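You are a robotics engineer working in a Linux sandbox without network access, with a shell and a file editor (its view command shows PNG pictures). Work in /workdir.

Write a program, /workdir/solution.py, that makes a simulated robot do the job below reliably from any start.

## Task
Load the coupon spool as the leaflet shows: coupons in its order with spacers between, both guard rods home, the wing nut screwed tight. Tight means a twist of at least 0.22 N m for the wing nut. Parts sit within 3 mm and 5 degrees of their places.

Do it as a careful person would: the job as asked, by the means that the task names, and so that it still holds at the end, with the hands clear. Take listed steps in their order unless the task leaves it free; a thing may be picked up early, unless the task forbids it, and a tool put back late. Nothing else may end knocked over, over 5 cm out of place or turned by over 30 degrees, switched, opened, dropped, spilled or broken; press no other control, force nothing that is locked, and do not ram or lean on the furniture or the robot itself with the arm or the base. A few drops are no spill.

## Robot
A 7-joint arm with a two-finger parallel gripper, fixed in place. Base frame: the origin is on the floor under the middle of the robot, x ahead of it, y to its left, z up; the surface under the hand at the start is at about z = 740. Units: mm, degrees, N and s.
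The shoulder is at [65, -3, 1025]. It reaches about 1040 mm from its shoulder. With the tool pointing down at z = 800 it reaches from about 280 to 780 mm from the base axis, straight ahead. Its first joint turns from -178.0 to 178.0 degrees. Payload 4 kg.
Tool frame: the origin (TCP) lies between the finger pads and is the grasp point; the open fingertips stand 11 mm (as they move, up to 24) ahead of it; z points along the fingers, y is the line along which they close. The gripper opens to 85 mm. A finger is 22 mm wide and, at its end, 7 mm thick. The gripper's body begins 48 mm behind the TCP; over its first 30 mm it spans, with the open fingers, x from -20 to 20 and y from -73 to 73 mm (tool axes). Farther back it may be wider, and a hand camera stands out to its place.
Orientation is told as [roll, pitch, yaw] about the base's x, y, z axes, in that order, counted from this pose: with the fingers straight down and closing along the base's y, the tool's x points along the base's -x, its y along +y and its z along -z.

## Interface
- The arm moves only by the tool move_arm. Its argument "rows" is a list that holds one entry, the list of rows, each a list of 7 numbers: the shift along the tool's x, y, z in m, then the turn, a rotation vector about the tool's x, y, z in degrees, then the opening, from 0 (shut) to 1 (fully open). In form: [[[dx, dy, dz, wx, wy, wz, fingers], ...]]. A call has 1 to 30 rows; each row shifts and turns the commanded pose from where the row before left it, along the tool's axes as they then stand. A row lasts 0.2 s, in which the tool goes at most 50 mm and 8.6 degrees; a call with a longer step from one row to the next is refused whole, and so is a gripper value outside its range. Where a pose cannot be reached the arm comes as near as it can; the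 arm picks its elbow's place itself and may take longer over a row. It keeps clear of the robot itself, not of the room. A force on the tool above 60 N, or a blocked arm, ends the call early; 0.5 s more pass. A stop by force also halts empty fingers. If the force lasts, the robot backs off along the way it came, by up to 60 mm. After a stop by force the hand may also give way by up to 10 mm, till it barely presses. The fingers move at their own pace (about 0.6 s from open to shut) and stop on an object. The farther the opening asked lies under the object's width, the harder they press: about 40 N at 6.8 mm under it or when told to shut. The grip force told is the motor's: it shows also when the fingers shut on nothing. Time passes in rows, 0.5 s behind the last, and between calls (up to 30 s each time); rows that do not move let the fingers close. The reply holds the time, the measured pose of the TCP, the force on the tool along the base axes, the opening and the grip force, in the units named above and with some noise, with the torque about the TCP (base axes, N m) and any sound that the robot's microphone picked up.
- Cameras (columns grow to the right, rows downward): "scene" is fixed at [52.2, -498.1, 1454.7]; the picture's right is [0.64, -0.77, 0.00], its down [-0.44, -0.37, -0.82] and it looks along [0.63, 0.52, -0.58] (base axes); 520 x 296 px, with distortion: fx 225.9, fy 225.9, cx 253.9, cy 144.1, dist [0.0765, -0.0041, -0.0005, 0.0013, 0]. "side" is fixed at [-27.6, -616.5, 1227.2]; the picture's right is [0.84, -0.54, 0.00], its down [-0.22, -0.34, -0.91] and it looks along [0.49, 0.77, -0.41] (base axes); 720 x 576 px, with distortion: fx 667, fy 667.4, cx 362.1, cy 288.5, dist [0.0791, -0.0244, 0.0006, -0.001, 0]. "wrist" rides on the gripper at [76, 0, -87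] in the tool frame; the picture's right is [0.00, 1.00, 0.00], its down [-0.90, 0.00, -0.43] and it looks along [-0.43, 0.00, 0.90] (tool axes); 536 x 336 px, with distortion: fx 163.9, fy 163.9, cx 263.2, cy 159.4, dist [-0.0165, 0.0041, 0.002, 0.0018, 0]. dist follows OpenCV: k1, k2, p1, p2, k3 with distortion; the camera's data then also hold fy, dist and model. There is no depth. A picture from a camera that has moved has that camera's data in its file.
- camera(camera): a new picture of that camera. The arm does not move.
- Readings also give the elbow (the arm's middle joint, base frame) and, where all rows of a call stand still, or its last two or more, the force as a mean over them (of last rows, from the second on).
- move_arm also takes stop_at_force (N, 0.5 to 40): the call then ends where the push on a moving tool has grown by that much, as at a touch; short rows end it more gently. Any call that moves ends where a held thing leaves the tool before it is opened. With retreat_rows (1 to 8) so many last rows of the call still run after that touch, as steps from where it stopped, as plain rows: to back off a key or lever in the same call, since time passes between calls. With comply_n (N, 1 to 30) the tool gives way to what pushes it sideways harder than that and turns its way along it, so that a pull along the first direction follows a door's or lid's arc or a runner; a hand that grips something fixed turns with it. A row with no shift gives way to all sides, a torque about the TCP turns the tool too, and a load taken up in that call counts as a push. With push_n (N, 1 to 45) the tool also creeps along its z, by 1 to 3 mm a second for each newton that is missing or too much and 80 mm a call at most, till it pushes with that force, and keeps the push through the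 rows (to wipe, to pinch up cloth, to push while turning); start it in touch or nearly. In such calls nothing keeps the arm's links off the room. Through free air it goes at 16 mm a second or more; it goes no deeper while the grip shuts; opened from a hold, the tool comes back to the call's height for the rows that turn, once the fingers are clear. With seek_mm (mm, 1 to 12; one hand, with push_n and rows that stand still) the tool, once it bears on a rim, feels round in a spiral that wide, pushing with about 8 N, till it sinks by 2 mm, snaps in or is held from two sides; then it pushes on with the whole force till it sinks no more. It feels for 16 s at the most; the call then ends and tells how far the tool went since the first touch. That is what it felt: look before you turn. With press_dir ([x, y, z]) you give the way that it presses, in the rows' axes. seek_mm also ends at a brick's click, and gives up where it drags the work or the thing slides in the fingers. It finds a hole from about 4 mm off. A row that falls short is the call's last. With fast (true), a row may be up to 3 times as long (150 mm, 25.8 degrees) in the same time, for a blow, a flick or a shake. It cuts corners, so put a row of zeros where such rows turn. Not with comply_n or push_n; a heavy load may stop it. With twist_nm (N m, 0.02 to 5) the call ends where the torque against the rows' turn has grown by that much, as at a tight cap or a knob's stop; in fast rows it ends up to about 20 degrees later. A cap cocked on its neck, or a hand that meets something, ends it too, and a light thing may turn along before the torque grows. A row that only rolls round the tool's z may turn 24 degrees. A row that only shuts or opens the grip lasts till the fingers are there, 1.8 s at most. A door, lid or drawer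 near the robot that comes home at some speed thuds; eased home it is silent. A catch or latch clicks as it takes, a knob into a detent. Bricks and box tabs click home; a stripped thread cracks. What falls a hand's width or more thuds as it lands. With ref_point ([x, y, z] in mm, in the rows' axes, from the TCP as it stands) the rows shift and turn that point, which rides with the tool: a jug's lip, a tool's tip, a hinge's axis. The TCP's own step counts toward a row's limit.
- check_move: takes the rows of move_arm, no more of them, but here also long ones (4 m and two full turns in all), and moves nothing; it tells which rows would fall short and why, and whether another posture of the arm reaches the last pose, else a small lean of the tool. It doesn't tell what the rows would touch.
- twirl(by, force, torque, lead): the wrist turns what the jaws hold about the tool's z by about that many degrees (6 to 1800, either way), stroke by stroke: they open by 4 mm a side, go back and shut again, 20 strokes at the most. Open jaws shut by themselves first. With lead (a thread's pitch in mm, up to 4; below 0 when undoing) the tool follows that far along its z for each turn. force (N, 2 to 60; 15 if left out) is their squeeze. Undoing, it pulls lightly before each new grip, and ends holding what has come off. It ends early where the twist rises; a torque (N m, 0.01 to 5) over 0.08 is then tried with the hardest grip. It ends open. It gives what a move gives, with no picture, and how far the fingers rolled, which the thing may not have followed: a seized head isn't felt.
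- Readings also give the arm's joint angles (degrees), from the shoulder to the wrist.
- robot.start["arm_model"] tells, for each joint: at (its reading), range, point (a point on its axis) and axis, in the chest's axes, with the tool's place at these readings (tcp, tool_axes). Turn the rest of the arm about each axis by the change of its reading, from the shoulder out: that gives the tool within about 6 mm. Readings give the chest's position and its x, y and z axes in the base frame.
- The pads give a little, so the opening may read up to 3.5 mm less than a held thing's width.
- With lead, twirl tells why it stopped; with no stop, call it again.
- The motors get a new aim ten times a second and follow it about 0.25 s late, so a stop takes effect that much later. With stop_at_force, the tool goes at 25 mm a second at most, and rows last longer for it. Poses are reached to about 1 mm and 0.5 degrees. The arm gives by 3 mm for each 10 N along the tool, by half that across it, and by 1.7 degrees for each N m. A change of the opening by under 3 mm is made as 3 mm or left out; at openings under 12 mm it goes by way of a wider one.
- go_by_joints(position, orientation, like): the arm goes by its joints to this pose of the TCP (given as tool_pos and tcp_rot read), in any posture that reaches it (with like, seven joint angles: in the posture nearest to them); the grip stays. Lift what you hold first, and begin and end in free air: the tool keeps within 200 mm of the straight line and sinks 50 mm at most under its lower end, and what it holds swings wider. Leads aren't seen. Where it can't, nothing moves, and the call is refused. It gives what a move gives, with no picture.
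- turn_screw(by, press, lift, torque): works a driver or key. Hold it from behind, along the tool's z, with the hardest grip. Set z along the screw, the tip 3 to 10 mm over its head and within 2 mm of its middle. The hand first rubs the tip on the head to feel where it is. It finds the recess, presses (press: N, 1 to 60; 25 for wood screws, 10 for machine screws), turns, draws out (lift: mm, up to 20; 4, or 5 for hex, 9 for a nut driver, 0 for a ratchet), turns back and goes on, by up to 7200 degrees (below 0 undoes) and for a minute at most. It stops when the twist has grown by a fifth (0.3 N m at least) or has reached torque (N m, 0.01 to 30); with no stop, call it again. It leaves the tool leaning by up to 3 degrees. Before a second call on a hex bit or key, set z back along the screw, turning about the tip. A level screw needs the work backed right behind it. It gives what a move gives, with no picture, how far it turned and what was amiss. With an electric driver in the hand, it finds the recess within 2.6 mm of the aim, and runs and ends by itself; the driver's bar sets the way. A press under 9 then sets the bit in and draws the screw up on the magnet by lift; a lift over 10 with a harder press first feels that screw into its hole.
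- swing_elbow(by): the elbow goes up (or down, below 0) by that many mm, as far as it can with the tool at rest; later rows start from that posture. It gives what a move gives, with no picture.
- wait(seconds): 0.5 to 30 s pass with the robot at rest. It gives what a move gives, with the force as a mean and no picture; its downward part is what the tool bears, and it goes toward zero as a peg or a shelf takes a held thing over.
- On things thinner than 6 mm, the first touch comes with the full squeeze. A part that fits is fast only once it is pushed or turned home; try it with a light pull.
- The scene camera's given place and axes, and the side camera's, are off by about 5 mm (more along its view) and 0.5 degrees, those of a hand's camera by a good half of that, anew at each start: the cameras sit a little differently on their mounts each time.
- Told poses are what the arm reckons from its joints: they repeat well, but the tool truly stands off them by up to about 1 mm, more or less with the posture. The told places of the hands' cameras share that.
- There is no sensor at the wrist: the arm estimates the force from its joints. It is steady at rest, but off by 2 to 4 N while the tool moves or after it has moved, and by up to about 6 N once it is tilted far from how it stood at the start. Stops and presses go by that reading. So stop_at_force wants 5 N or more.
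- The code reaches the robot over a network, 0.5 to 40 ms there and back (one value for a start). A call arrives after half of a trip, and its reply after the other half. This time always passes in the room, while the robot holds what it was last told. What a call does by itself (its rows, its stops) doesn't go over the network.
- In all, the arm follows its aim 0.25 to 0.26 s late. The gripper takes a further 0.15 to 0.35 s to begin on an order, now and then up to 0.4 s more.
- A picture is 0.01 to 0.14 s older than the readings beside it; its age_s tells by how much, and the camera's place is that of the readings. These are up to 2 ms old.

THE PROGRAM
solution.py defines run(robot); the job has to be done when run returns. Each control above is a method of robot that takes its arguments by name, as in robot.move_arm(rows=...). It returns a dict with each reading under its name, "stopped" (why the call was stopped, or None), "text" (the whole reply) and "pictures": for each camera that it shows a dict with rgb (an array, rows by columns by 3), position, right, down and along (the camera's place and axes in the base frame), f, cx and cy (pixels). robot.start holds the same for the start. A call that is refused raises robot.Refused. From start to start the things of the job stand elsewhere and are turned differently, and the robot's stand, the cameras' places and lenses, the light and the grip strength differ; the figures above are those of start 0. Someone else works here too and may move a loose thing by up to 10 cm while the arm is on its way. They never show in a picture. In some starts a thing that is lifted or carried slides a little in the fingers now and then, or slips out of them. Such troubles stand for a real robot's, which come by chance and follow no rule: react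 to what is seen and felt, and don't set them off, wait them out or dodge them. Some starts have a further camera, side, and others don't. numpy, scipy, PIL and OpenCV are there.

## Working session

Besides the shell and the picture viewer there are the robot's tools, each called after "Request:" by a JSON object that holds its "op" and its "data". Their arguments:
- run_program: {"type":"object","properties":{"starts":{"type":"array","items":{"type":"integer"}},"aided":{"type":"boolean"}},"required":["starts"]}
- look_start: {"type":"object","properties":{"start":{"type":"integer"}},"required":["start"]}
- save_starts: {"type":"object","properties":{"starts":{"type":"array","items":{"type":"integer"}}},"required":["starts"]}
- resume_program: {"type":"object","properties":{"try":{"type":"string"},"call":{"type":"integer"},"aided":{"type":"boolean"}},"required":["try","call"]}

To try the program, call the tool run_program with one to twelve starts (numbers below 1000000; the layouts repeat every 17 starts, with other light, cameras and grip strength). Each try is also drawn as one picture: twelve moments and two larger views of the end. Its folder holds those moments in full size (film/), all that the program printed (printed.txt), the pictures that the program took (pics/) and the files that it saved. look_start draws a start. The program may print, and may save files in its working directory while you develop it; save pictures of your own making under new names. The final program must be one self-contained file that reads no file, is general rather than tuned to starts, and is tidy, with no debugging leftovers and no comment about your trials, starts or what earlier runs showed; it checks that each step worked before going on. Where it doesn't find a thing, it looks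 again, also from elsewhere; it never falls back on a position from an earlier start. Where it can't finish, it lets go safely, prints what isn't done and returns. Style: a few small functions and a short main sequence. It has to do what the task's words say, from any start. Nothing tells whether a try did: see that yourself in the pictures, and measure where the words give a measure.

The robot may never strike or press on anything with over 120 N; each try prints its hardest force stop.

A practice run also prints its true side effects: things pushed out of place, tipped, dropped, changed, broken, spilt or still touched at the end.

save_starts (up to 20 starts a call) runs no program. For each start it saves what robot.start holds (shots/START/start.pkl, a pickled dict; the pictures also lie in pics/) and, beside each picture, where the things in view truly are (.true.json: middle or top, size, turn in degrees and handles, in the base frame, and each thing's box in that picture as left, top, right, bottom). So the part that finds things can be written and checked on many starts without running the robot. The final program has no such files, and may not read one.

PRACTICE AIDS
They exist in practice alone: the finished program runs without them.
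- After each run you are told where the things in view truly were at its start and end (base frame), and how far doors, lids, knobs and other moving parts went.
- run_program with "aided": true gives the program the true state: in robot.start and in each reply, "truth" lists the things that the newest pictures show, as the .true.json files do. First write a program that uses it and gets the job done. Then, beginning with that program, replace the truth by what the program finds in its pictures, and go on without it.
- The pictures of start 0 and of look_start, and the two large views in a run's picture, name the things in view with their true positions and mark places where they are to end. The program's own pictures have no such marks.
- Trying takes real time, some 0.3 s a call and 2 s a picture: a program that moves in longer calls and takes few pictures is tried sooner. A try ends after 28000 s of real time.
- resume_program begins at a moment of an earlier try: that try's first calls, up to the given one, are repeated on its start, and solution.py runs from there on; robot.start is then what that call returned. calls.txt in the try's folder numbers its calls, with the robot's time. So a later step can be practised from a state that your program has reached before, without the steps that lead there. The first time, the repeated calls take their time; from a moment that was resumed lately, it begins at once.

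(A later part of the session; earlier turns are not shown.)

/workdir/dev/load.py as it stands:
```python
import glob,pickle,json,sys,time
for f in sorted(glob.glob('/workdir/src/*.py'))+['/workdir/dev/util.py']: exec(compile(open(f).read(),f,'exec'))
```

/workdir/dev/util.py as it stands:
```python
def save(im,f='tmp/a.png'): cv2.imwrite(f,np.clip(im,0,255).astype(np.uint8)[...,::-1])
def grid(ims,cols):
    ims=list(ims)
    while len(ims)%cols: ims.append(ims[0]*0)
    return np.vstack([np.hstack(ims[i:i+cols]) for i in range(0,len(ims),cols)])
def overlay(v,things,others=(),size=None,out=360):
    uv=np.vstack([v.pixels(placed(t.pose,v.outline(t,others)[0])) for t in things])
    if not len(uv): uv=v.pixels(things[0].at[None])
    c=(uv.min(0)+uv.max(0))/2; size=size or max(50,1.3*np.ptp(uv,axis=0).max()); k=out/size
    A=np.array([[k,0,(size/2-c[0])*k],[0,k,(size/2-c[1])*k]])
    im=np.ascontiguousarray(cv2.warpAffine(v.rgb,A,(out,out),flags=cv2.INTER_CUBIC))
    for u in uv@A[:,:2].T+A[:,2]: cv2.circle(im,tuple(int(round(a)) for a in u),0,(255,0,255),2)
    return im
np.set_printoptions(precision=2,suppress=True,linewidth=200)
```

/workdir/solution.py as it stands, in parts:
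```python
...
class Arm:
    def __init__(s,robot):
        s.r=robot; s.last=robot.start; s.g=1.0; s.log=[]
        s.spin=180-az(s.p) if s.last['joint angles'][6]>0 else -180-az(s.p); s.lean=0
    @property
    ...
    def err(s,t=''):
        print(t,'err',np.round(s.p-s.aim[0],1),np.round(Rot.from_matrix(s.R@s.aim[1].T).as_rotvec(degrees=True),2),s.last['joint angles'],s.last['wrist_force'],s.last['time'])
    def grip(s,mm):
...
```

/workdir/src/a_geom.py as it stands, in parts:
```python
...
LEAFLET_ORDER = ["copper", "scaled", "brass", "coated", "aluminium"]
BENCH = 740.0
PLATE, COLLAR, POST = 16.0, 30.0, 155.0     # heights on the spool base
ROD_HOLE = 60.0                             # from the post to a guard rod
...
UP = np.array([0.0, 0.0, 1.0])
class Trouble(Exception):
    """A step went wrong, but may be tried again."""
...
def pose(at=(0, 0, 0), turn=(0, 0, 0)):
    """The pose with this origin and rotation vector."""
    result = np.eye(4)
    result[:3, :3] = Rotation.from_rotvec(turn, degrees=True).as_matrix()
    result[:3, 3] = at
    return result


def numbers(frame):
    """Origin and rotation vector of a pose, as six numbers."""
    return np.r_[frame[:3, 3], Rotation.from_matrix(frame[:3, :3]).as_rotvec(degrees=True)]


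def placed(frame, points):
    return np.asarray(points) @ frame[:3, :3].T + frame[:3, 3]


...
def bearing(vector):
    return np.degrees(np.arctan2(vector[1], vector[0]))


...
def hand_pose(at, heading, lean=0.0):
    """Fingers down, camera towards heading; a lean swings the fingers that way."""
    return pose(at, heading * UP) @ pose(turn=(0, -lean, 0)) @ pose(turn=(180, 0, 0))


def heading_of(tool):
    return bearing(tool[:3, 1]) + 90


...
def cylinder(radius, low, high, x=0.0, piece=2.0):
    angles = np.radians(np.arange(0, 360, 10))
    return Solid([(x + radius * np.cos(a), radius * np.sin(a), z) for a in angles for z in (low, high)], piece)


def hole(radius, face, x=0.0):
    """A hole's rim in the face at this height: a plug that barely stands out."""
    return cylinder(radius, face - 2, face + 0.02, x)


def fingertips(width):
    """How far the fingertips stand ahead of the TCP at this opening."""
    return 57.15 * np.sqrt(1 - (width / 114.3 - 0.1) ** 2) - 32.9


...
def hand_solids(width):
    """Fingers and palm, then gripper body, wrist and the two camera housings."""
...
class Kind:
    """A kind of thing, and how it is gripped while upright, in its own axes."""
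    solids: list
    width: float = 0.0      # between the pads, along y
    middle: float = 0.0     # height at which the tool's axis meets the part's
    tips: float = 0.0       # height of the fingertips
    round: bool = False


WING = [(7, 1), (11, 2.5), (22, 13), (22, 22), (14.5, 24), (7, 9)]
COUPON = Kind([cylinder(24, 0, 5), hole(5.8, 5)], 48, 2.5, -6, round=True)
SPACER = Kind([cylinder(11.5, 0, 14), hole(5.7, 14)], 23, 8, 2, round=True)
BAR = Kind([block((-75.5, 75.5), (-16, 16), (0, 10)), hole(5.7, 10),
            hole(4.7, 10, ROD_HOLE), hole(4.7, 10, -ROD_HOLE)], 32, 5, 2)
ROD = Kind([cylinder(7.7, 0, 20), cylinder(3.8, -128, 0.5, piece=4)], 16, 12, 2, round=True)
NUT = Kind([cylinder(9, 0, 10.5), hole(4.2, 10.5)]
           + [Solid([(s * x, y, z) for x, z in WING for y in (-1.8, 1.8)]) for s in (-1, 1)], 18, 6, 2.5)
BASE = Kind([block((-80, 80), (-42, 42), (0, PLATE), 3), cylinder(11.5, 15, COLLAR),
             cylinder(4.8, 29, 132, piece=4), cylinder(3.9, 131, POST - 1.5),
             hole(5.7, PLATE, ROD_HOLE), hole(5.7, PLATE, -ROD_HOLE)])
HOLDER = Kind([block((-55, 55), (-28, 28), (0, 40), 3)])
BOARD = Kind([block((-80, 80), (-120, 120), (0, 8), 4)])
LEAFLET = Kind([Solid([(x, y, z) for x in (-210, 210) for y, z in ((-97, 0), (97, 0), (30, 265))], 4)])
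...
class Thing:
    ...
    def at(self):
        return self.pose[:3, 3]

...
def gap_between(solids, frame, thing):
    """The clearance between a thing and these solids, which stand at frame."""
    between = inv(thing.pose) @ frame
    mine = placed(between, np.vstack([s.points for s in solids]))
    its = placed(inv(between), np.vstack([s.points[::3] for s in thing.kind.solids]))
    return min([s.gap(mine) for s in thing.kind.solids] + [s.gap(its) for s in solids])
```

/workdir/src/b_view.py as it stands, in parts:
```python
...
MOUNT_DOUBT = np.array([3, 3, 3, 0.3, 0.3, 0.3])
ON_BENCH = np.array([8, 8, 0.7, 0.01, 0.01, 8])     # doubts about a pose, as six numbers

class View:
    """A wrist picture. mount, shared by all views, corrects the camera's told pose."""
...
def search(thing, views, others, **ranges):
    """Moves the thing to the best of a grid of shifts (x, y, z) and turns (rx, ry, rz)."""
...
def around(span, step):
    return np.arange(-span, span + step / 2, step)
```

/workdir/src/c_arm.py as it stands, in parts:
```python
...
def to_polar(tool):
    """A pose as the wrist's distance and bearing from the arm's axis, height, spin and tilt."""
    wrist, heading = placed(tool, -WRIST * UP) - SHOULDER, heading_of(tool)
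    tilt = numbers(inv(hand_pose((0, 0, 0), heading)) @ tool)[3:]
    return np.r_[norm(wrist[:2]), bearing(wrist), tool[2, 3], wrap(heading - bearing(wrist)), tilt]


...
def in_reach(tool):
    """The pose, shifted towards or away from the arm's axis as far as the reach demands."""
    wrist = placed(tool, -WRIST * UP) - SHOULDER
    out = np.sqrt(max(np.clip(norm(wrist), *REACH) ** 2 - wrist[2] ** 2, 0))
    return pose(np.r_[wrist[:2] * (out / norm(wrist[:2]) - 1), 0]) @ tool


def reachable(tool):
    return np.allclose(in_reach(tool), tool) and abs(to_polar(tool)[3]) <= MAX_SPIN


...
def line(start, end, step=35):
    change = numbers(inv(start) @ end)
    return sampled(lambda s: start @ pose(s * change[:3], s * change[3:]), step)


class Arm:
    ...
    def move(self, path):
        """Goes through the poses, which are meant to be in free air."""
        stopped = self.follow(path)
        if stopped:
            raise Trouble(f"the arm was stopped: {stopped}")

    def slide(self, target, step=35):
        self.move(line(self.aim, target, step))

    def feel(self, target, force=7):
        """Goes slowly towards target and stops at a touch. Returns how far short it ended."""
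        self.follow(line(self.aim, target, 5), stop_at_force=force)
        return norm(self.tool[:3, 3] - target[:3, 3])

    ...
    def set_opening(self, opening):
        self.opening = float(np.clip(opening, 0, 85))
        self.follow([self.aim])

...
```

```bash
cd /workdir && python3 - <<'E'
s=open('src/a_geom.py').read()
s=s.replace('''    round: bool = False

''','''    round: bool = False
    lying: tuple = ()       # width and middle for a grip while it lies on its side

''')
s=s.replace("23, 8, 2, round=True)","23, 8, 2, True, (23, 7))").replace("48, 2.5, -6, round=True)","48, 2.5, -5, True)").replace("16, 12, 2, round=True)","16, 12, 2, True, (16, 10))").replace("18, 6, 2.5)","18, 6, 2.5, False, (44, 16))")
open('src/a_geom.py','w').write(s)
E
cat > src/e_cell.py <<'E'

# ---------------------------------------------------------------- handling parts

class Cell:
    """The arm, and what is known about the things around it."""

    def __init__(self, robot):
        self.arm = Arm(robot)
        self.loose = []         # on the bench, the spool base among them
        self.fitted = {}        # on the spool, each with its pose on the base
        self.held = None        # in the hand, with its pose in the tool's axes

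    @property
    def things(self):
        return self.loose + list(self.fitted)

    def named(self, name):
        return [t for t in self.loose if t.name == name]

    @property
    def base(self):
        return self.named("base")[0]

    def follow_base(self):
        for thing, place in self.fitted.items():
            thing.pose = self.base.pose @ place


def clearance(tool, opening, things):
    """The least room between the hand at this pose and the things or the bench."""
    hand = hand_solids(int(opening))
    gaps = [gap_between(hand, tool, t) for t in things if norm((t.at - tool[:3, 3])[:2]) < 400]
    return min(gaps + [placed(tool, s.points)[:, 2].min() - BENCH for s in hand[2:3] + hand[5:]])


def strain(tool):
    """How awkward a pose is for the arm: the lean counts most."""
    out, _, _, spin, *tilt = to_polar(tool)
    return norm(tilt) + abs(spin) / 20 if reachable(tool) else np.inf


def easiest(tools, rise, opening, things):
    """The best of the poses that can be entered from rise above, or None."""
    best, least = None, np.inf
    for cost, i in sorted((max(strain(t), strain(raised(t, rise))), i) for i, t in enumerate(tools)):
        if cost >= least:
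            break
        room = min(clearance(in_reach(raised(tools[i], h)), opening, things) for h in (0, 30, 70, 130))
        cost += 3 * max(0, 12 - room)
        if room > 1 and cost < least:
            best, least = tools[i], cost
    return best


def overhead(cell, tool):
    """The pose above this one at which hand and load pass over post and rods."""
    solids = [(tool, s) for s in hand_solids(int(cell.arm.opening))]
    solids += [(tool @ cell.held.pose, s) for s in cell.held.kind.solids] if cell.held else []
    lowest = min(placed(frame, s.points)[:, 2].min() for frame, s in solids)
    return in_reach(raised(tool, max(0, BENCH + POST + 30 - lowest)))


def travel(cell, target):
    """Goes up, across and down to target, higher where the leaflet is in the way."""
    arm = cell.arm
    ends = [overhead(cell, arm.aim), overhead(cell, target)]
    for extra in (0, 50, 100):
        start, end = (in_reach(raised(p, extra)) for p in ends)
        across = arm.arc(start, end)
        if all(clearance(p, arm.opening, cell.named("leaflet")) > 15 for p in across[1:-2]):
            break
    arm.move(line(arm.aim, start) + across + line(end, target))


def grip_width(thing):
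    return thing.kind.width if thing.upright else thing.kind.lying[0]


def grip_pose(thing, heading, lean):
    """The tool's pose for gripping the thing, with the fingertips clear of what it rests on."""
    kind, angle = thing.kind, np.radians(lean)
    middle = placed(thing.pose, (kind.middle if thing.upright else kind.lying[1]) * UP)
    tips = max(BENCH + 1.2, thing.at[2] + kind.tips if thing.upright else 0)
    ahead = (middle[2] - tips - 11 * abs(np.sin(angle))) / np.cos(angle)
    return hand_pose(middle, heading, lean) @ pose((ahead - fingertips(grip_width(thing))) * UP)


def grip_headings(thing):
    if not thing.upright:
        return bearing(thing.pose[:3, 2]) + np.array([0, 180])
    return bearing(thing.pose[:3, 0]) + np.arange(0, 360, 15 if thing.kind.round else 180)


def plan_grip(cell, thing, leans, goals):
    """Heading and lean of the easiest grip from which the thing can be brought to one of the goals."""
    others = [t for t in cell.things if t is not thing]
    for lean in leans:
        grips = [grip_pose(thing, heading, lean) for heading in grip_headings(thing)]
        grips = [g for g in grips if any(reachable(goal @ inv(thing.pose) @ g) for goal in goals)]
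        grip = easiest(grips, 45, grip_width(thing) + 16, others)
        if grip is not None:
            return heading_of(grip), lean
    return None


def measure(cell, thing, views, reach, doubt=ON_BENCH):
    """Finds the thing again within reach of where it was."""
    turns = [0] if thing.kind.round and thing.upright else around(reach, 2)
    search(thing, views[-1:], cell.things, x=around(reach, 1), y=around(reach, 1), rz=turns)
    fit([thing], views, cell.things, doubt)
    if quality(thing, views[-1:], cell.things) < 0.5:
        raise Trouble(f"the {thing.name} is not where it was")


def pick(cell, thing, heading, lean):
    """Looks twice on the way down, grips the thing and lifts it."""
    arm, width, views = cell.arm, grip_width(thing), []
    arm.opening = min(85, width + 40)
    offset = heading - grip_headings(thing)[0]
    for height, reach, go in ((90, 10, lambda p: travel(cell, p)), (32, 3, arm.slide)):
        go(in_reach(raised(grip_pose(thing, heading, lean), height)))
        views.append(arm.look())
        measure(cell, thing, views, reach)
        arm.opening = width + 16
        if not thing.kind.round:
            heading = grip_headings(thing)[0] + offset
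    grip = grip_pose(thing, heading, lean)
    arm.slide(raised(grip, 28))
    if arm.feel(grip) > 2.5:
        raise Trouble(f"the fingers met something beside the {thing.name}")
    arm.set_opening(width - 8)
    if abs(arm.width - width + 1) > 3:
        arm.set_opening(width + 16)
        raise Trouble(f"the {thing.name} was not gripped squarely")
    cell.loose.remove(thing)
    cell.held = Thing(thing.name, thing.kind, inv(arm.tool) @ thing.pose)
    arm.slide(raised(arm.aim, 45), 12)


def look_with_load(cell):
    """A view, by which the held thing's place in the hand is measured anew."""
    view = cell.arm.look()
    held = Thing(cell.held.name, cell.held.kind, view.tool @ cell.held.pose)
    fit([held], [view], [], np.array([2, 2, 2, 3, 3, 3]))
    if quality(held, [view], []) < 0.5:
        raise Trouble(f"the {held.name} has shifted in the hand")
    cell.held.pose = inv(view.tool) @ held.pose
    return view, held


def let_go(cell):
    cell.arm.set_opening(cell.arm.width + 16)
    thing, cell.held = cell.held, None
    thing.pose = cell.arm.tool @ thing.pose
    return thing
E
cat > src/f_steps.py <<'E'

# ---------------------------------------------------------------- the leaflet's steps

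def turned(place, step):
    return [place @ pose(turn=angle * UP) for angle in range(0, 360, step)]


def fetch(cell, name, goals):
    """Picks up the nearest part of this name, unless it is in the hand already."""
    if cell.held:
        return
    thing = min(cell.named(name), key=lambda t: norm(t.at - cell.base.at))
    grip = plan_grip(cell, thing, (0, 8, -8, 16, -16, 24, -24, 32), goals)
    pick(cell, thing, *grip)


def hover(cell, place, step):
    """Brings the held part to this pose on the base, or one turned by a multiple of step.

    Measures base and part on the way, and returns the pose on the base that it chose.
    """
    arm, base = cell.arm, cell.base
    tool = easiest([p @ inv(cell.held.pose) for p in turned(base.pose @ place, step)], 0, arm.opening,
                   cell.named("leaflet"))
    place = inv(base.pose) @ tool @ cell.held.pose
    travel(cell, in_reach(pose(-35 * hand_pose((0, 0, 0), heading_of(tool))[:3, 0]) @ raised(tool, 8)))
    for reach in (8, 2):
        view, held = look_with_load(cell)
        views = [view] if reach == 8 else views + [view]
        cell.loose.append(held)
        try:
            measure(cell, base, views, reach)
        finally:
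            cell.loose.remove(held)
        cell.follow_base()
        arm.slide(base.pose @ place @ inv(cell.held.pose), 12)
    return place


def thread(cell, name):
    """Puts a coupon, a spacer or the top bar over the post."""
    arm = cell.arm
    level = COLLAR + sum(THICK[t.kind] for t in cell.fitted)
    above, step = pose((POST + 14) * UP), 180 if name == "bar" else 15
    fetch(cell, name, turned(cell.base.pose @ above, step))
    place = hover(cell, above, step)
    start, depth = arm.aim, 0
    while depth < POST + 15 - level and gap_between(hand_solids(0)[6:], raised(start, -depth - 1), cell.base) > 5:
        depth += 1
    short = arm.feel(raised(start, -depth))
    if depth - short < 20:
        arm.slide(start, 12)
        raise Trouble(f"the {name} did not go over the post")
    thing = let_go(cell)
    cell.fitted[thing] = raised(place, level - POST - 14)
    cell.follow_base()
    arm.slide(start, 20)
    arm.look()


THICK = {COUPON: 5, SPACER: 14, BAR: 10}
E
cat > dev/hook_truth.py <<'E'
import pickle
KINDS={'copper':COUPON,'scaled':COUPON,'brass':COUPON,'coated':COUPON,'aluminium':COUPON,'spacer':SPACER,'bar':BAR,'rod':ROD,'nut':NUT,'base':BASE,'holder':HOLDER,'board':BOARD,'leaflet':LEAFLET}
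def from_truth(tr):
    out=[]
    for t in tr:
        w=t['name'].split(); n=w[0] if w[-1]=='coupon' else w[-1]
        if n not in KINDS: continue
        z=t['foot_top_z'][0]+(128 if n=='rod' else 0)
        p=pose((*t['centre'][:2],z),t['yaw']*UP)
        if t['tilt']>45 and n=='nut': p=pose(t['centre'],t['yaw']*UP)@pose(turn=(90,0,0))@pose(-12*UP)
        out.append(Thing(n,KINDS[n],p))
    return out
E
cat > dev/hook_log.py <<'E'
import pickle,time,os
np.set_printoptions(precision=2,suppress=True,linewidth=200)
exec(open('/workdir/dev/util.py').read())
_TILES=[];_N=[0]
_quality=quality
def quality(thing,views,others):
    q=_quality(thing,views,others)
    if not _QUIET[0]:
        im=overlay(views[-1],[thing],others,out=240); cv2.putText(im,f'{_N[0]} {thing.name} {q:.2f}',(3,14),0,.45,(255,255,0),1); _TILES.append(im)
        print(f'  q pic{_N[0]} {thing.name} {q:.2f}',numbers(thing.pose),'in tool',placed(inv(views[-1].tool),thing.at))
    return q
_QUIET=[False]
_look=Arm.look;_VIEWS=[]
def look(self):
    v=_look(self);_N[0]+=1;return v
Arm.look=look
_follow=Arm.follow
def follow(self,path,**o):
    s=_follow(self,path,**o);r=self.reading
    if s or o: print('  mv',o,s,'off',numbers(inv(path[-1])@self.tool),'F',r['wrist_force'],'T',r['wrist_torque'],'w',r['width'],r['grip_force'],'j',np.round(r['joint angles']).astype(int),r['time'])
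    if 'sound' in r['text'] or 'hear' in r['text']: print('  TEXT',r['text'].replace('\n',' | '))
    return s
Arm.follow=follow
def dump():
    for i in range(0,len(_TILES),32): save(grid(_TILES[i:i+32],8),f'tiles{i//32}.png')
E
cat > dev/main1.py <<'E'
def run(robot):
    cell=Cell(robot); arm=cell.arm
    cell.loose=from_truth(robot.start['truth'])
    arm.mount[:]=[1.02,2.33,3.51,.22,.19,.29]
    try:
        for name in [n for c in LEAFLET_ORDER for n in (c,'spacer')]+['bar']:
            print('STEP',name); thread(cell,name)
    except Trouble as e: print('TROUBLE',e)
    finally: dump()
E
cat > dev/build.sh <<'E'
#!/bin/bash
# build.sh [dev files...]
cd /workdir; cat src/*.py > solution.py
for f in "$@"; do echo >> solution.py; cat dev/$f.py >> solution.py; done
python3 -m py_compile solution.py && wc -l solution.py
E
chmod +x dev/build.sh; dev/build.sh hook_truth hook_log main1
```

```text
700 solution.py
```

Request:
{"op": "run_program", "data": {"starts": [0], "aided": true}}

```text
start 0: the program ran to its end; ended at 107 s after 76 calls; force stops 0; side effects: none; picture: runs/007_start0/film.png
truly, at the start (base frame, mm): spool base middle [475.0, 111.0, 817.0], turned -95.0 degrees; copper disc coupon middle [442.0, 294.0, 764.0], turned 98.0 degrees; spool spacer middle [302.0, 62.0, 747.0], turned 104.0 degrees; scaled disc coupon middle [554.0, 397.0, 764.0], turned 98.0 degrees; spool spacer middle [364.0, 30.0, 747.0], turned 80.0 degrees; brass disc coupon middle [388.0, 373.0, 764.0], turned 98.0 degrees; spool spacer middle [283.0, -127.0, 747.0], turned 113.0 degrees; coated disc coupon middle [525.0, 305.0, 764.0], turned 98.0 degrees; spool spacer middle [288.0, -57.0, 747.0], turned 94.0 degrees; aluminium disc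 coupon middle [471.0, 385.0, 764.0], turned 98.0 degrees; spool spacer middle [424.0, -128.0, 747.0], turned -120.0 degrees; top bar middle [572.0, 23.0, 745.0], turned -94.0 degrees; guard rod middle [499.0, -121.0, 818.0], turned 80.0 degrees; guard rod middle [489.0, -180.0, 818.0], turned 80.0 degrees; wing nut middle [425.0, -26.0, 752.0], turned -6.0 degrees; coupon peg board middle [477.0, 342.0, 754.0], turned -82.0 degrees
truly, at the end (base frame, mm): spool base middle [475.0, 111.0, 817.0], turned -95.0 degrees; copper disc coupon middle [474.0, 111.0, 773.0], turned 69.0 degrees; spool spacer middle [475.0, 111.0, 802.0], turned -10.0 degrees; scaled disc coupon middle [474.0, 111.0, 792.0], turned 68.0 degrees; spool spacer middle [475.0, 110.0, 783.0], turned 78.0 degrees; brass disc coupon middle [388.0, 373.0, 764.0], turned 98.0 degrees; spool spacer middle [283.0, -127.0, 747.0], turned 113.0 degrees; coated disc coupon middle [525.0, 305.0, 764.0], turned 98.0 degrees; spool spacer middle [288.0, -57.0, 747.0], turned 94.0 degrees; aluminium disc coupon middle [471.0, 385.0, 764.0], turned 98.0 degrees; spool spacer middle [424.0, -128.0, 747.0], turned -120.0 degrees; top bar middle [572.0, 23.0, 745.0], turned -94.0 degrees; guard rod middle [499.0, -121.0, 818.0], turned 80.0 degrees; guard rod middle [489.0, -180.0, 818.0], turned 80.0 degrees; wing nut middle [425.0, -26.0, 752.0], turned -6.0 degrees; coupon peg board middle [477.0, 342.0, 754.0], turned -82.0 degrees
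 off [ 0.41 -0.04 -0.3  -0.19  0.21 -0.19] F [2.7, -1.8, 0.4] T [0.15, -0.06, 0.01] w 24.0 32.1 j [ 38  34  37 108 -30  48  23] 44.9
STEP scaled
  q pic11 scaled 0.65 [554.69 397.9  762.63  -0.     0.    97.85] in tool [  1.11  -0.74 106.07]
  q pic12 scaled 0.83 [555.86 397.54 764.73  -0.     0.    97.39] in tool [ 0.18  0.55 46.55]
  mv {'stop_at_force': 7} None off [-0.17  0.29 -0.03 -0.1  -0.2  -0.  ] F [0.7, -0.9, 1.6] T [0.19, 0.06, 0.09] w 64.5 0.1 j [ 51  61  29  61 -28  65  15] 55.4
  q pic13 scaled 0.84 [439.51 103.85 914.19   0.38   0.11  69.48] in tool [-0.02  0.25 17.16]
  q pic13 base 0.90 [474.76 110.8  738.45   0.     0.   -95.49] in tool [ 36.46   0.34 192.78]
  q pic14 scaled 0.83 [474.94 111.12 907.1   -0.19   0.03  69.26] in tool [ 0.03  0.26 17.09]
  q pic14 base 0.72 [474.52 110.88 738.81   0.     0.   -95.58] in tool [ -0.46  -0.14 185.37]
  mv {'stop_at_force': 7} stopped in row 9: the force on the tool changed by as much as was asked; the commanded pose now lies on the row's line, as far along as the tool got off [  0.58   0.32 -40.29  -0.16   0.13   0.15] F [2.4, 0.3, -1.6] T [0.02, -0.01, -0.05] w 48.0 39.7 j [ 43  30  41 104 -24  54  18] 68.0
STEP spacer
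  q pic16 spacer 0.84 [301.57  62.14 740.18  -0.     0.   103.92] in tool [-14.09   0.68 116.08]
  q pic17 spacer 0.91 [301.67  62.52 740.67  -0.     0.   104.07] in tool [-6.12  0.58 58.64]
  mv {'stop_at_force': 7} None off [-0.13 -0.06 -0.1   0.13  0.2  -0.2 ] F [0.7, -0.7, 1.0] T [0.16, 0.09, -0.05] w 39.6 0.0 j [  8  31   5 140 -39  16 153] 79.2
  q pic18 spacer 0.82 [440.32 105.39 916.44  -0.02   1.21  -5.39] in tool [-0.9   0.14 27.18]
  q pic18 base 0.92 [475.12 111.26 738.39   0.     0.   -95.42] in tool [  8.2    0.06 208.47]
  q pic19 spacer 0.81 [476.08 111.23 907.3   -1.18  -0.84  -5.41] in tool [-0.58  0.3  26.88]
  q pic19 base 0.94 [474.8  111.03 738.47   0.     0.   -95.56] in tool [-30.6   -0.8  193.02]
  mv {'stop_at_force': 7} None off [ 0.34  0.64  0.21 -0.08  0.3  -0.09] F [3.2, -0.2, 1.1] T [0.02, -0.05, 0.05] w 24.0 38.9 j [ 32  27  24 117 -22  30  17] 94.6
STEP brass
  q pic21 brass 1.00 [388.47 372.97 763.05  -0.     0.    98.46] in tool [  0.1   -0.3  104.56]
  q pic22 brass 0.73 [388.97 373.53 764.24  -0.     0.    99.13] in tool [ 0.56 -0.72 46.52]
  mv {'stop_at_force': 7} None off [ 0.53 -0.24  0.68  0.   -0.    0.3 ] F [1.3, 0.0, 0.1] T [0.04, 0.24, -0.05] w 64.5 0.0 j [ 56  44  13  95 -13  42  16] 104.9
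TROUBLE the brass was not gripped squarely
```

```bash
cd /workdir && head -20 runs/007_start0/printed.txt | cut -c1-260; tail -4 runs/007_start0/calls.txt; cat > dev/last.sh <<'E'
#!/bin/bash
ls -d /workdir/runs/* | tail -1
E
chmod +x dev/last.sh
```

```text
STEP copper
  q pic1 copper 0.97 [442.28 293.8  763.07   0.     0.    97.71] in tool [  0.34  -0.53 106.16]
  q pic2 copper 0.89 [443.05 294.23 764.49   0.     0.    97.75] in tool [ 0.96 -0.28 47.  ]
  mv {'stop_at_force': 7} None off [0.23 0.6  0.04 0.1  0.   0.2 ] F [0.0, -0.2, 0.2] T [0.07, -0.07, -0.11] w 63.9 0.2 j [ 53  44  25  99 -26  42  23] 9.5
  q pic3 copper 0.87 [440.83 103.89 916.84  -0.65   0.2   70.58] in tool [-0.12  0.26 16.82]
  q pic3 base 0.89 [474.76 110.77 738.83   0.     0.   -95.5 ] in tool [ 33.92  -1.26 194.93]
  q pic4 copper 0.84 [474.76 110.65 907.48   0.03  -0.09  69.88] in tool [-0.15  0.27 16.88]
  q pic4 base 0.75 [474.58 110.93 738.51   0.     0.   -95.54] in tool [ -1.26   1.15 185.85]
  mv {'stop_at_force': 7} None off [ 1.23  0.05 -0.7   0.05  0.23  0.12] F [3.1, -1.1, 1.3] T [0.19, -0.09, -0.11] w 48.3 38.8 j [ 40  34  36 108 -27  47  20] 22.9
STEP spacer
  q pic6 spacer 0.91 [364.39  30.01 740.16   0.     0.    79.92] in tool [  0.55   0.22 115.56]
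  q pic7 spacer 0.83 [364.82  29.98 740.4    0.     0.    80.88] in tool [ 0.48 -0.05 57.29]
  mv {'stop_at_force': 7} None off [ 0.29 -0.1  -0.14 -0.1   0.1  -0.1 ] F [0.3, -2.2, 0.0] T [0.4, 0.05, -0.02] w 39.6 0.1 j [ 24  34  24 133 -42  20  42] 32.4
  q pic8 spacer 0.86 [439.39 105.07 914.98  -0.9    2.08  84.34] in tool [-0.87  0.28 26.26]
  q pic8 base 0.92 [474.54 110.94 738.37   0.     0.   -95.42] in tool [ 34.18  -1.1  202.99]
  q pic9 spacer 0.82 [475.09 110.45 906.49  -1.55  -0.57  84.78] in tool [-0.75  0.37 26.23]
  q pic9 base 0.71 [474.33 110.78 738.37   0.     0.   -95.5 ] in tool [ -5.46   4.31 194.24]
  mv {'stop_at_force': 7} None off [ 0.41 -0.04 -0.3  -0.19  0.21 -0.19] F [2.7, -1.8, 0.4] T [0.15, -0.06, 0.01] w 24.0 32.1 j [ 38  34  37 108 -30  48  23] 44.9
STEP scaled
  q pic11 scaled 0.65 [554.69 397.9  762.63  -0.     0.    97.85] in tool [  1.11  -0.74 106.07]
73 103.0 s move_arm
74 104.9 s move_arm
75 106.0 s move_arm
76 107.2 s move_arm
```

View /workdir/runs/007_start0/tiles0.png

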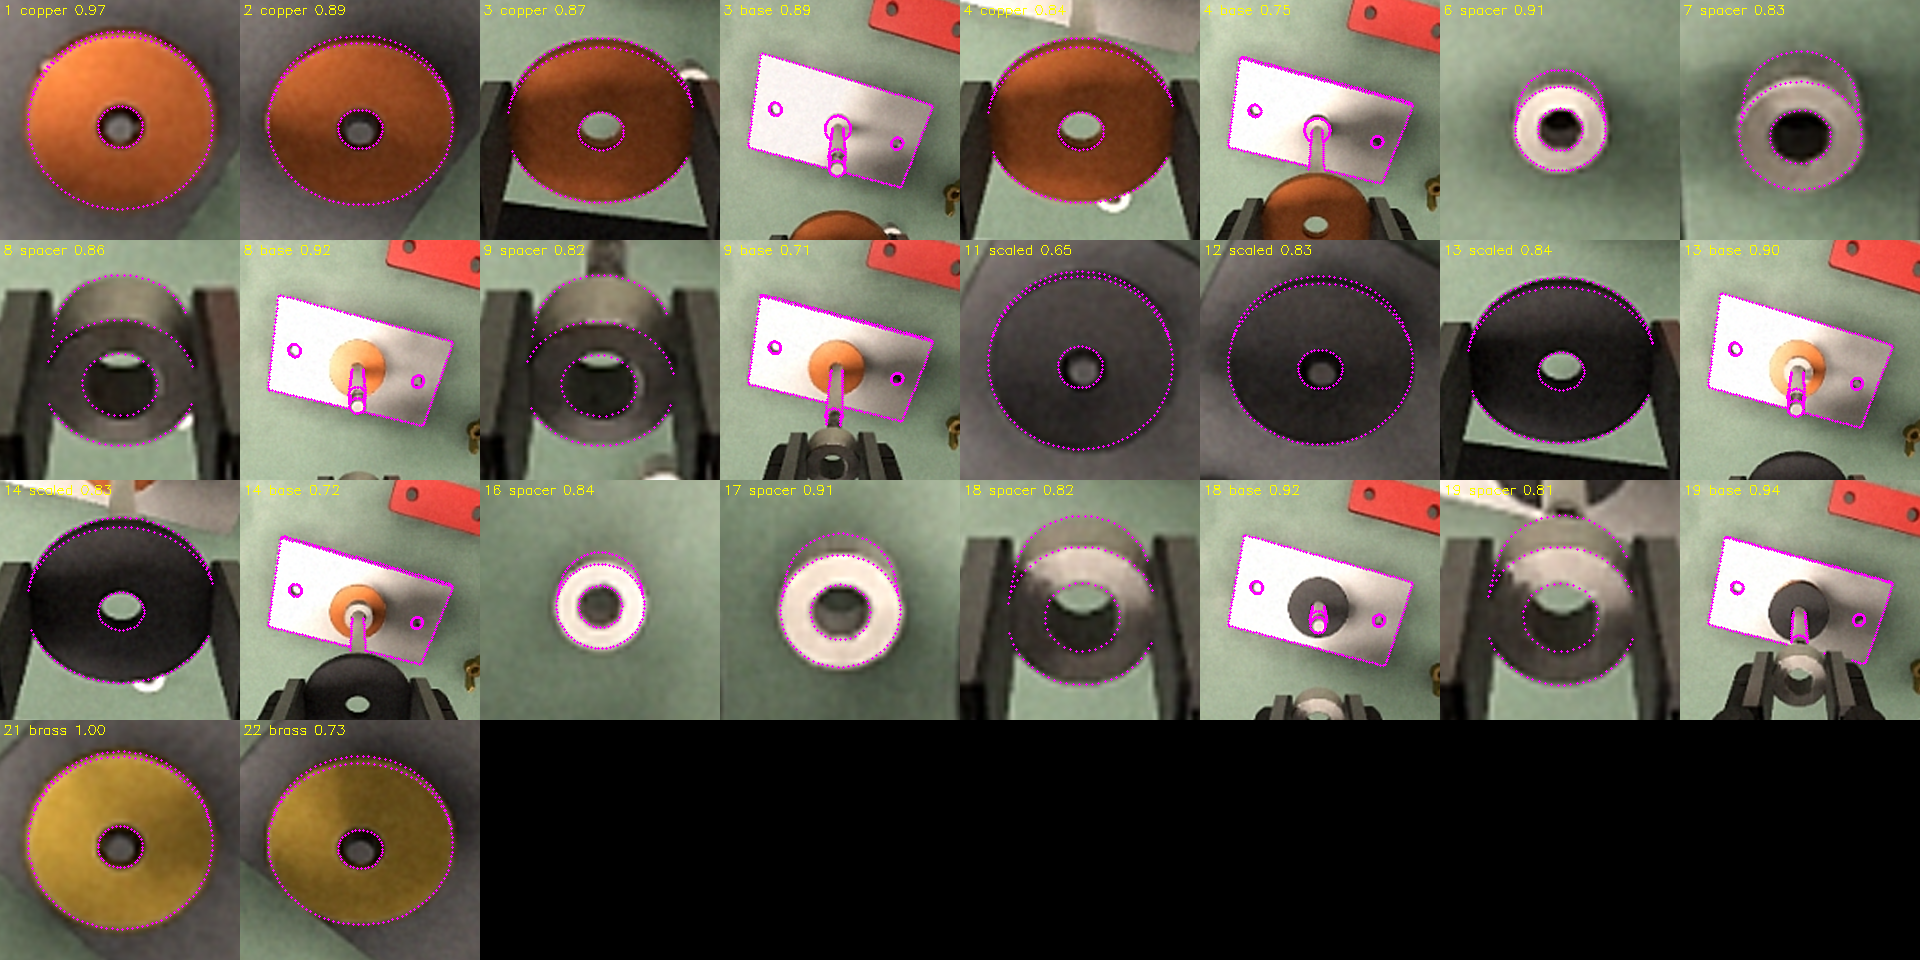

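```bash
cd /workdir && cat >> dev/util.py <<'E'
def loadview(run,n,mount,width=85):
    import json
    d=json.load(open(f'{run}/pics/{n:03d}_wrist.json'));d['rgb']=cv2.imread(f'{run}/pics/{n:03d}_wrist.png')[...,::-1]
    return View(d,width,mount)
E
cat > tmp/t.py <<'E'
exec(open('dev/load.py').read())
m=np.array([1.02,2.33,3.51,.22,.19,.29])
R='runs/007_start0'
ims=[]
for name,ns,at in (('copper',(1,2),(442,294,762)),('scaled',(11,12),(554,397,762)),('brass',(21,22),(388,373,762))):
    V=[loadview(R,n,m,64) for n in ns]
    for r in (24,24.3,24.6):
        K=Kind([cylinder(r,0,5),hole(5.8,5)])
        t=Thing(name,K,pose(at)); fit([t],V,[],np.array([8,8,30,.01,.01,1]))
        out=[]
        for v in V:
            t1=Thing(name,K,pose(at)); fit([t1],[v],[],np.array([8,8,30,.01,.01,1])); out.append(t1.at)
        print(name,r,t.at,quality(t,V,[]),out)
    t=Thing(name,COUPON,pose(at)); fit([t],V,[],np.array([8,8,.01,.01,.01,1])); print('fixed z',t.at)
    ims+=[overlay(v,[t],out=600) for v in V]
save(grid(ims,3))
E
python3 tmp/t.py
```

```text
Traceback (most recent call last):
  File "/workdir/tmp/t.py", line 6, in <module>
    V=[loadview(R,n,m,64) for n in ns]
       ~~~~~~~~^^^^^^^^^^
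  File "/workdir/dev/util.py", line 17, in loadview
    d=json.load(open(f'{run}/pics/{n:03d}_wrist.json'));d['rgb']=cv2.imread(f'{run}/pics/{n:03d}_wrist.png')[...,::-1]
                ~~~~^^^^^^^^^^^^^^^^^^^^^^^^^^^^^^^^^^
FileNotFoundError: [Errno 2] No such file or directory: 'runs/007_start0/pics/001_wrist.json'
```

View /workdir/tmp/a.png

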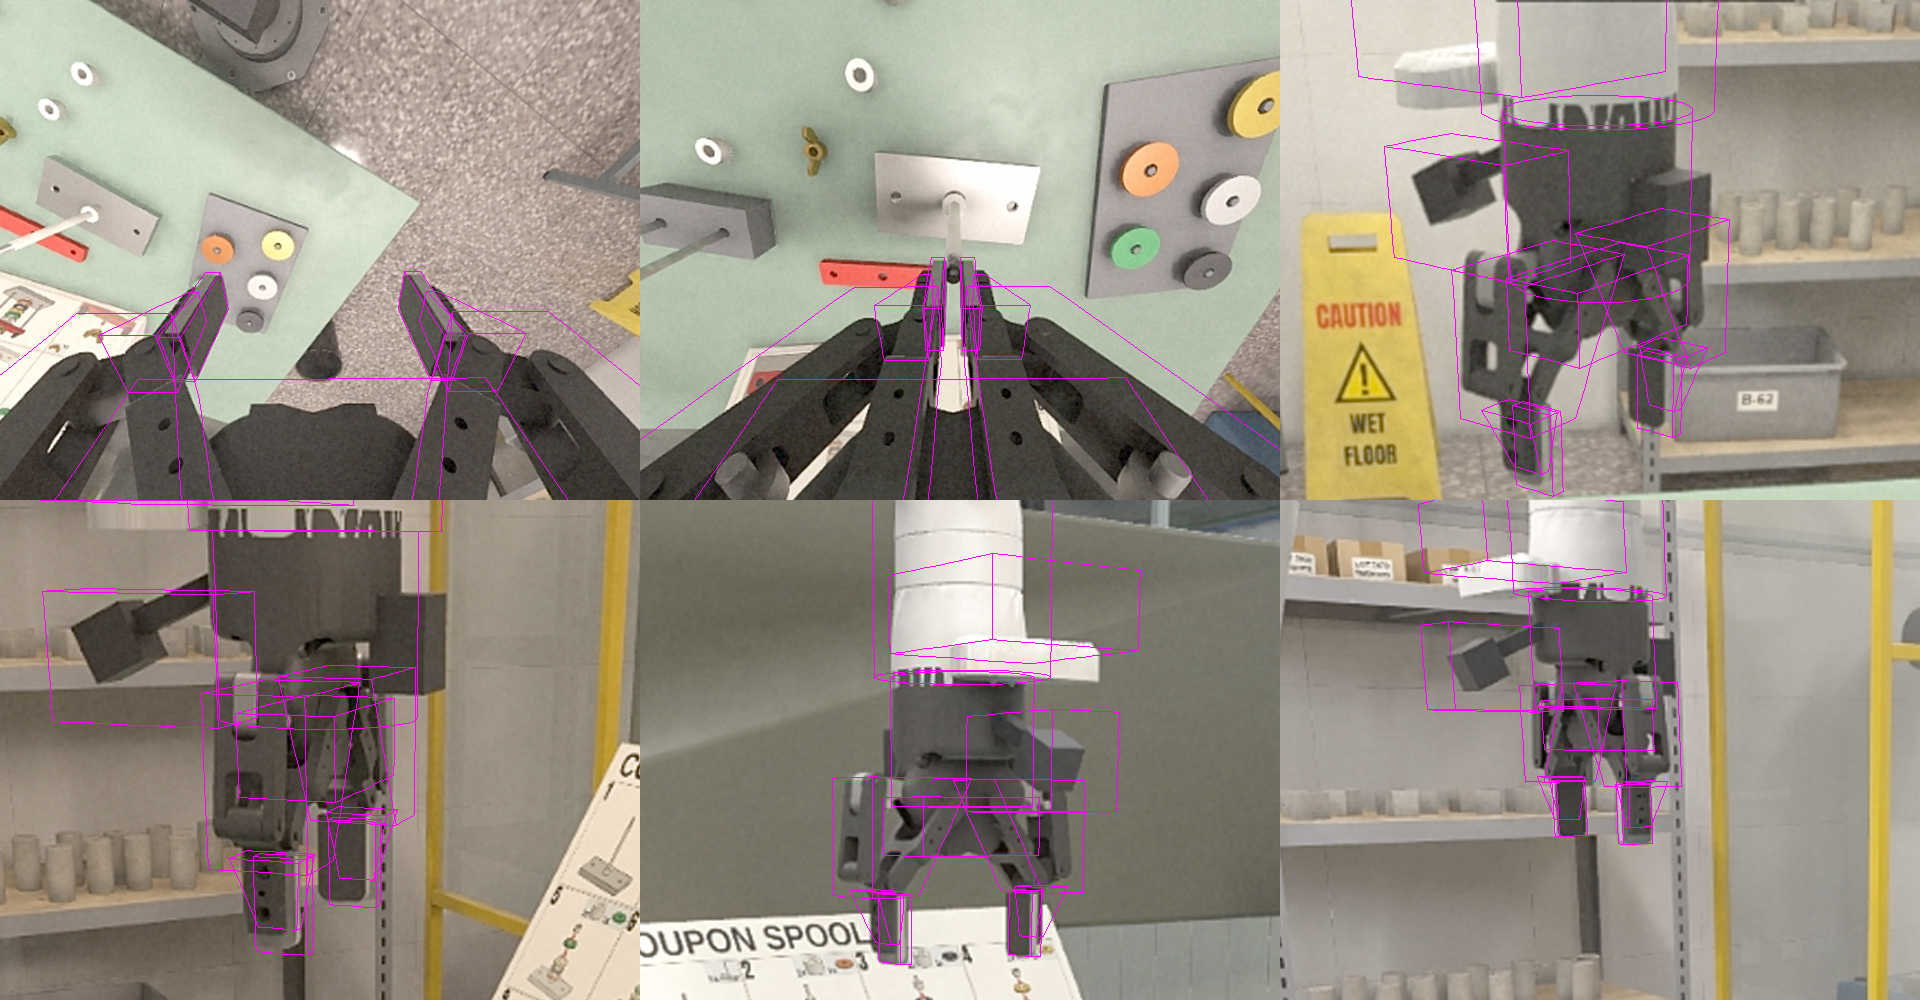

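```bash
cd /workdir && ls runs/007_start0/pics | head -8; python3 - <<'E'
s=open('dev/util.py').read()
s=s.replace('''    d=json.load(open(f'{run}/pics/{n:03d}_wrist.json'));d['rgb']=cv2.imread(f'{run}/pics/{n:03d}_wrist.png')[...,::-1]''','''    import glob
    f=[x for x in sorted(glob.glob(f'{run}/pics/*_wrist.json')) if not x.endswith('/000_wrist.json')][n-1]
    d=json.load(open(f));d['rgb']=cv2.imread(f[:-4]+'png')[...,::-1]''')
open('dev/util.py','w').write(s)
E
python3 tmp/t.py
```

```text
000_scene.json
000_scene.png
000_side.json
000_side.png
000_wrist.json
000_wrist.png
003_wrist.json
003_wrist.png
copper 24 [443.27 294.44 765.09] 0.8643051594452947 [array([443.15, 294.43, 765.78]), array([443.53, 294.59, 765.36])]
copper 24.3 [442.66 293.99 763.59] 0.8590811573969509 [array([442.45, 293.9 , 763.51]), array([442.84, 294.07, 763.8 ])]
copper 24.6 [442.03 293.5  761.99] 0.8499786746273588 [array([441.75, 293.37, 761.23]), array([442.14, 293.54, 762.21])]
fixed z [442.02 293.54 762.  ]
scaled 24 [556.34 397.87 765.98] 0.7652700442973129 [array([556.98, 398.58, 769.17]), array([556.29, 397.61, 765.48])]
scaled 24.3 [555.74 397.37 764.51] 0.7854412543053423 [array([556.75, 398.21, 767.76]), array([555.61, 397.08, 763.96])]
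scaled 24.6 [555.1  396.84 762.94] 0.8046354006671325 [array([556.32, 397.78, 765.96]), array([554.93, 396.56, 762.42])]
fixed z [554.54 397.18 762.  ]
brass 24 [389.1  373.71 764.72] 0.8201694518047707 [array([389.03, 373.69, 765.32]), array([389.74, 374.4 , 765.67])]
brass 24.3 [388.7  373.2  763.33] 0.8207072071248002 [array([388.48, 372.99, 763.08]), array([389.23, 373.75, 764.17])]
brass 24.6 [388.29 372.68 761.89] 0.8052834886264222 [array([387.93, 372.3 , 760.82]), array([388.73, 373.1 , 762.67])]
fixed z [388.17 372.59 762.  ]
```

View /workdir/tmp/a.png

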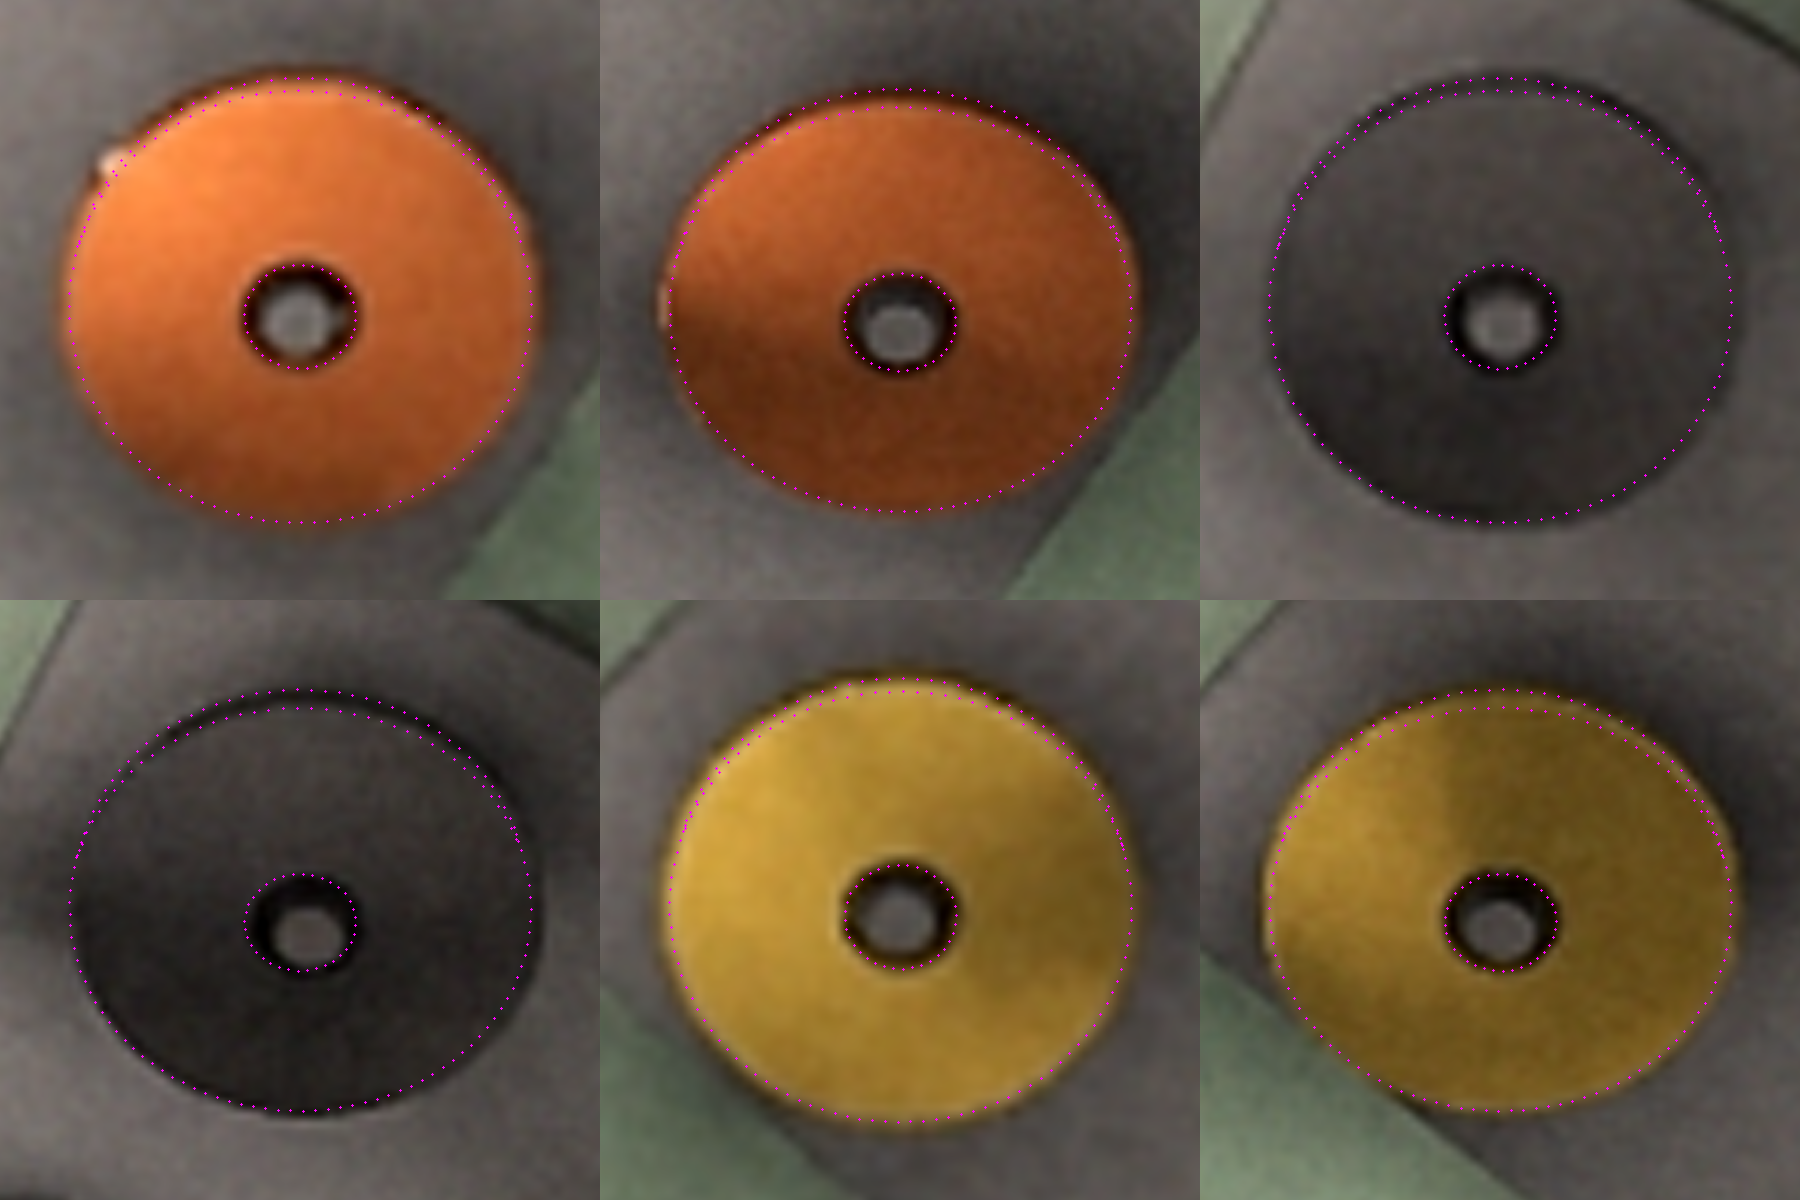

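```bash
cd /workdir && python3 - <<'E'
s=open('src/a_geom.py').read()
s=s.replace("cylinder(24, 0, 5)","cylinder(24.4, 0, 5)").replace("cylinder(11.5, 0, 14)","cylinder(11.65, 0, 14)")
open('src/a_geom.py','w').write(s)
s=open('src/b_view.py').read()
s=s.replace("[8, 8, 0.7, 0.01, 0.01, 8]","[8, 8, 0.1, 0.01, 0.01, 8]")
open('src/b_view.py','w').write(s)
s=open('src/e_cell.py').read()
s=s.replace("abs(arm.width - width + 1) > 3","abs(arm.width - width) > 3.6")
s=s.replace("np.array([2, 2, 2, 3, 3, 3])","np.array([2, 2, 0.2, 0.3, 0.3, 3])")
open('src/e_cell.py','w').write(s)
s=open('src/f_steps.py').read()
s=s.replace("short = arm.feel(raised(start, -depth))","short = arm.feel(raised(start, -depth), 14)")
s=s.replace('''

THICK =''','''

def insert_rod(cell, side):
    arm, bar = cell.arm, list(cell.fitted)[10]
    level = cell.fitted[bar][2, 3] + 10
    above = pose((side * ROD_HOLE, 0, level + 128 + 32))
    fetch(cell, "rod", turned(cell.base.pose @ above, 15))
    place = hover(cell, above, 15)
    for height in (12, 5):
        view, held = look_with_load(cell)
        measure(cell, bar, [view], 3)
        cell.fitted[bar] = inv(cell.base.pose) @ bar.pose
        goal = cell.base.pose @ place
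        mouth = min((placed(bar.pose, (x, 0, 10)) for x in (-ROD_HOLE, ROD_HOLE)), key=lambda p: norm(p - goal[:3, 3]))
        goal[:3, 3] = mouth + (128 + height) * UP
        arm.slide(goal @ inv(cell.held.pose), 10)
    arm.look()
    start = arm.aim
    if arm.feel(raised(start, -35), 7) > 3:
        arm.look()
        arm.slide(start, 12)
        raise Trouble("the rod did not go through the bar")
    arm.slide(raised(cell.base.pose @ place, -32 - 35) @ inv(cell.held.pose), 5)
    short = arm.feel(raised(arm.aim, -93), 10)
    arm.look()
    thing = let_go(cell)
    cell.fitted[thing] = raised(place, -32)
    cell.follow_base()
    arm.slide(raised(arm.aim, 60), 20)
    arm.look()


THICK =''')
open('src/f_steps.py','w').write(s)
E
cat >> dev/hook_log.py <<'E'
_CALLS=[0]
class Counted:
    def __init__(s,r): s._r=r; s.start=r.start
    def __getattr__(s,k):
        f=getattr(s._r,k)
        if k=='Refused': return f
        def g(**a):
            _CALLS[0]+=1; return f(**a)
        return g
def save_state(cell,tag):
    print('STATE',tag,'call',_CALLS[0])
    a=cell.arm
    pickle.dump(dict(mount=a.mount,aim=a.aim,opening=a.opening,calls=_CALLS[0],loose=[(t.name,t.pose) for t in cell.loose],fitted=[(t.name,p) for t,p in cell.fitted.items()],held=cell.held and (cell.held.name,cell.held.pose),reading={k:v for k,v in a.reading.items() if k!='pictures'}),open(f'state_{tag}.pkl','wb'))
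def load_state(robot,f):
    d=pickle.load(open(f,'rb')); robot.start={**d['reading'],**robot.start}; cell=Cell(robot); a=cell.arm
    a.mount[:]=d['mount'];a.aim=d['aim'];a.opening=d['opening'];_CALLS[0]=d['calls']
    cell.loose=[Thing(n,KINDS[n],p) for n,p in d['loose']];cell.fitted={Thing(n,KINDS[n],p):p for n,p in d['fitted']};cell.follow_base()
    cell.held=d['held'] and Thing(d['held'][0],KINDS[d['held'][0]],d['held'][1])
    return cell
E
cat > dev/main1.py <<'E'
def run(robot):
    cell=Cell(Counted(robot)); arm=cell.arm
    cell.loose=from_truth(robot.start['truth'])
    arm.mount[:]=[1.02,2.33,3.51,.22,.19,.29]
    try:
        for name in [n for c in LEAFLET_ORDER for n in (c,'spacer')]+['bar']:
            print('STEP',name); thread(cell,name)
        for side in (1,-1):
            save_state(cell,f'rod{side}'); insert_rod(cell,side)
        save_state(cell,'nut')
    except Trouble as e: print('TROUBLE',e)
    finally: dump()
E
dev/build.sh hook_truth hook_log main1
```

```text
752 solution.py
```

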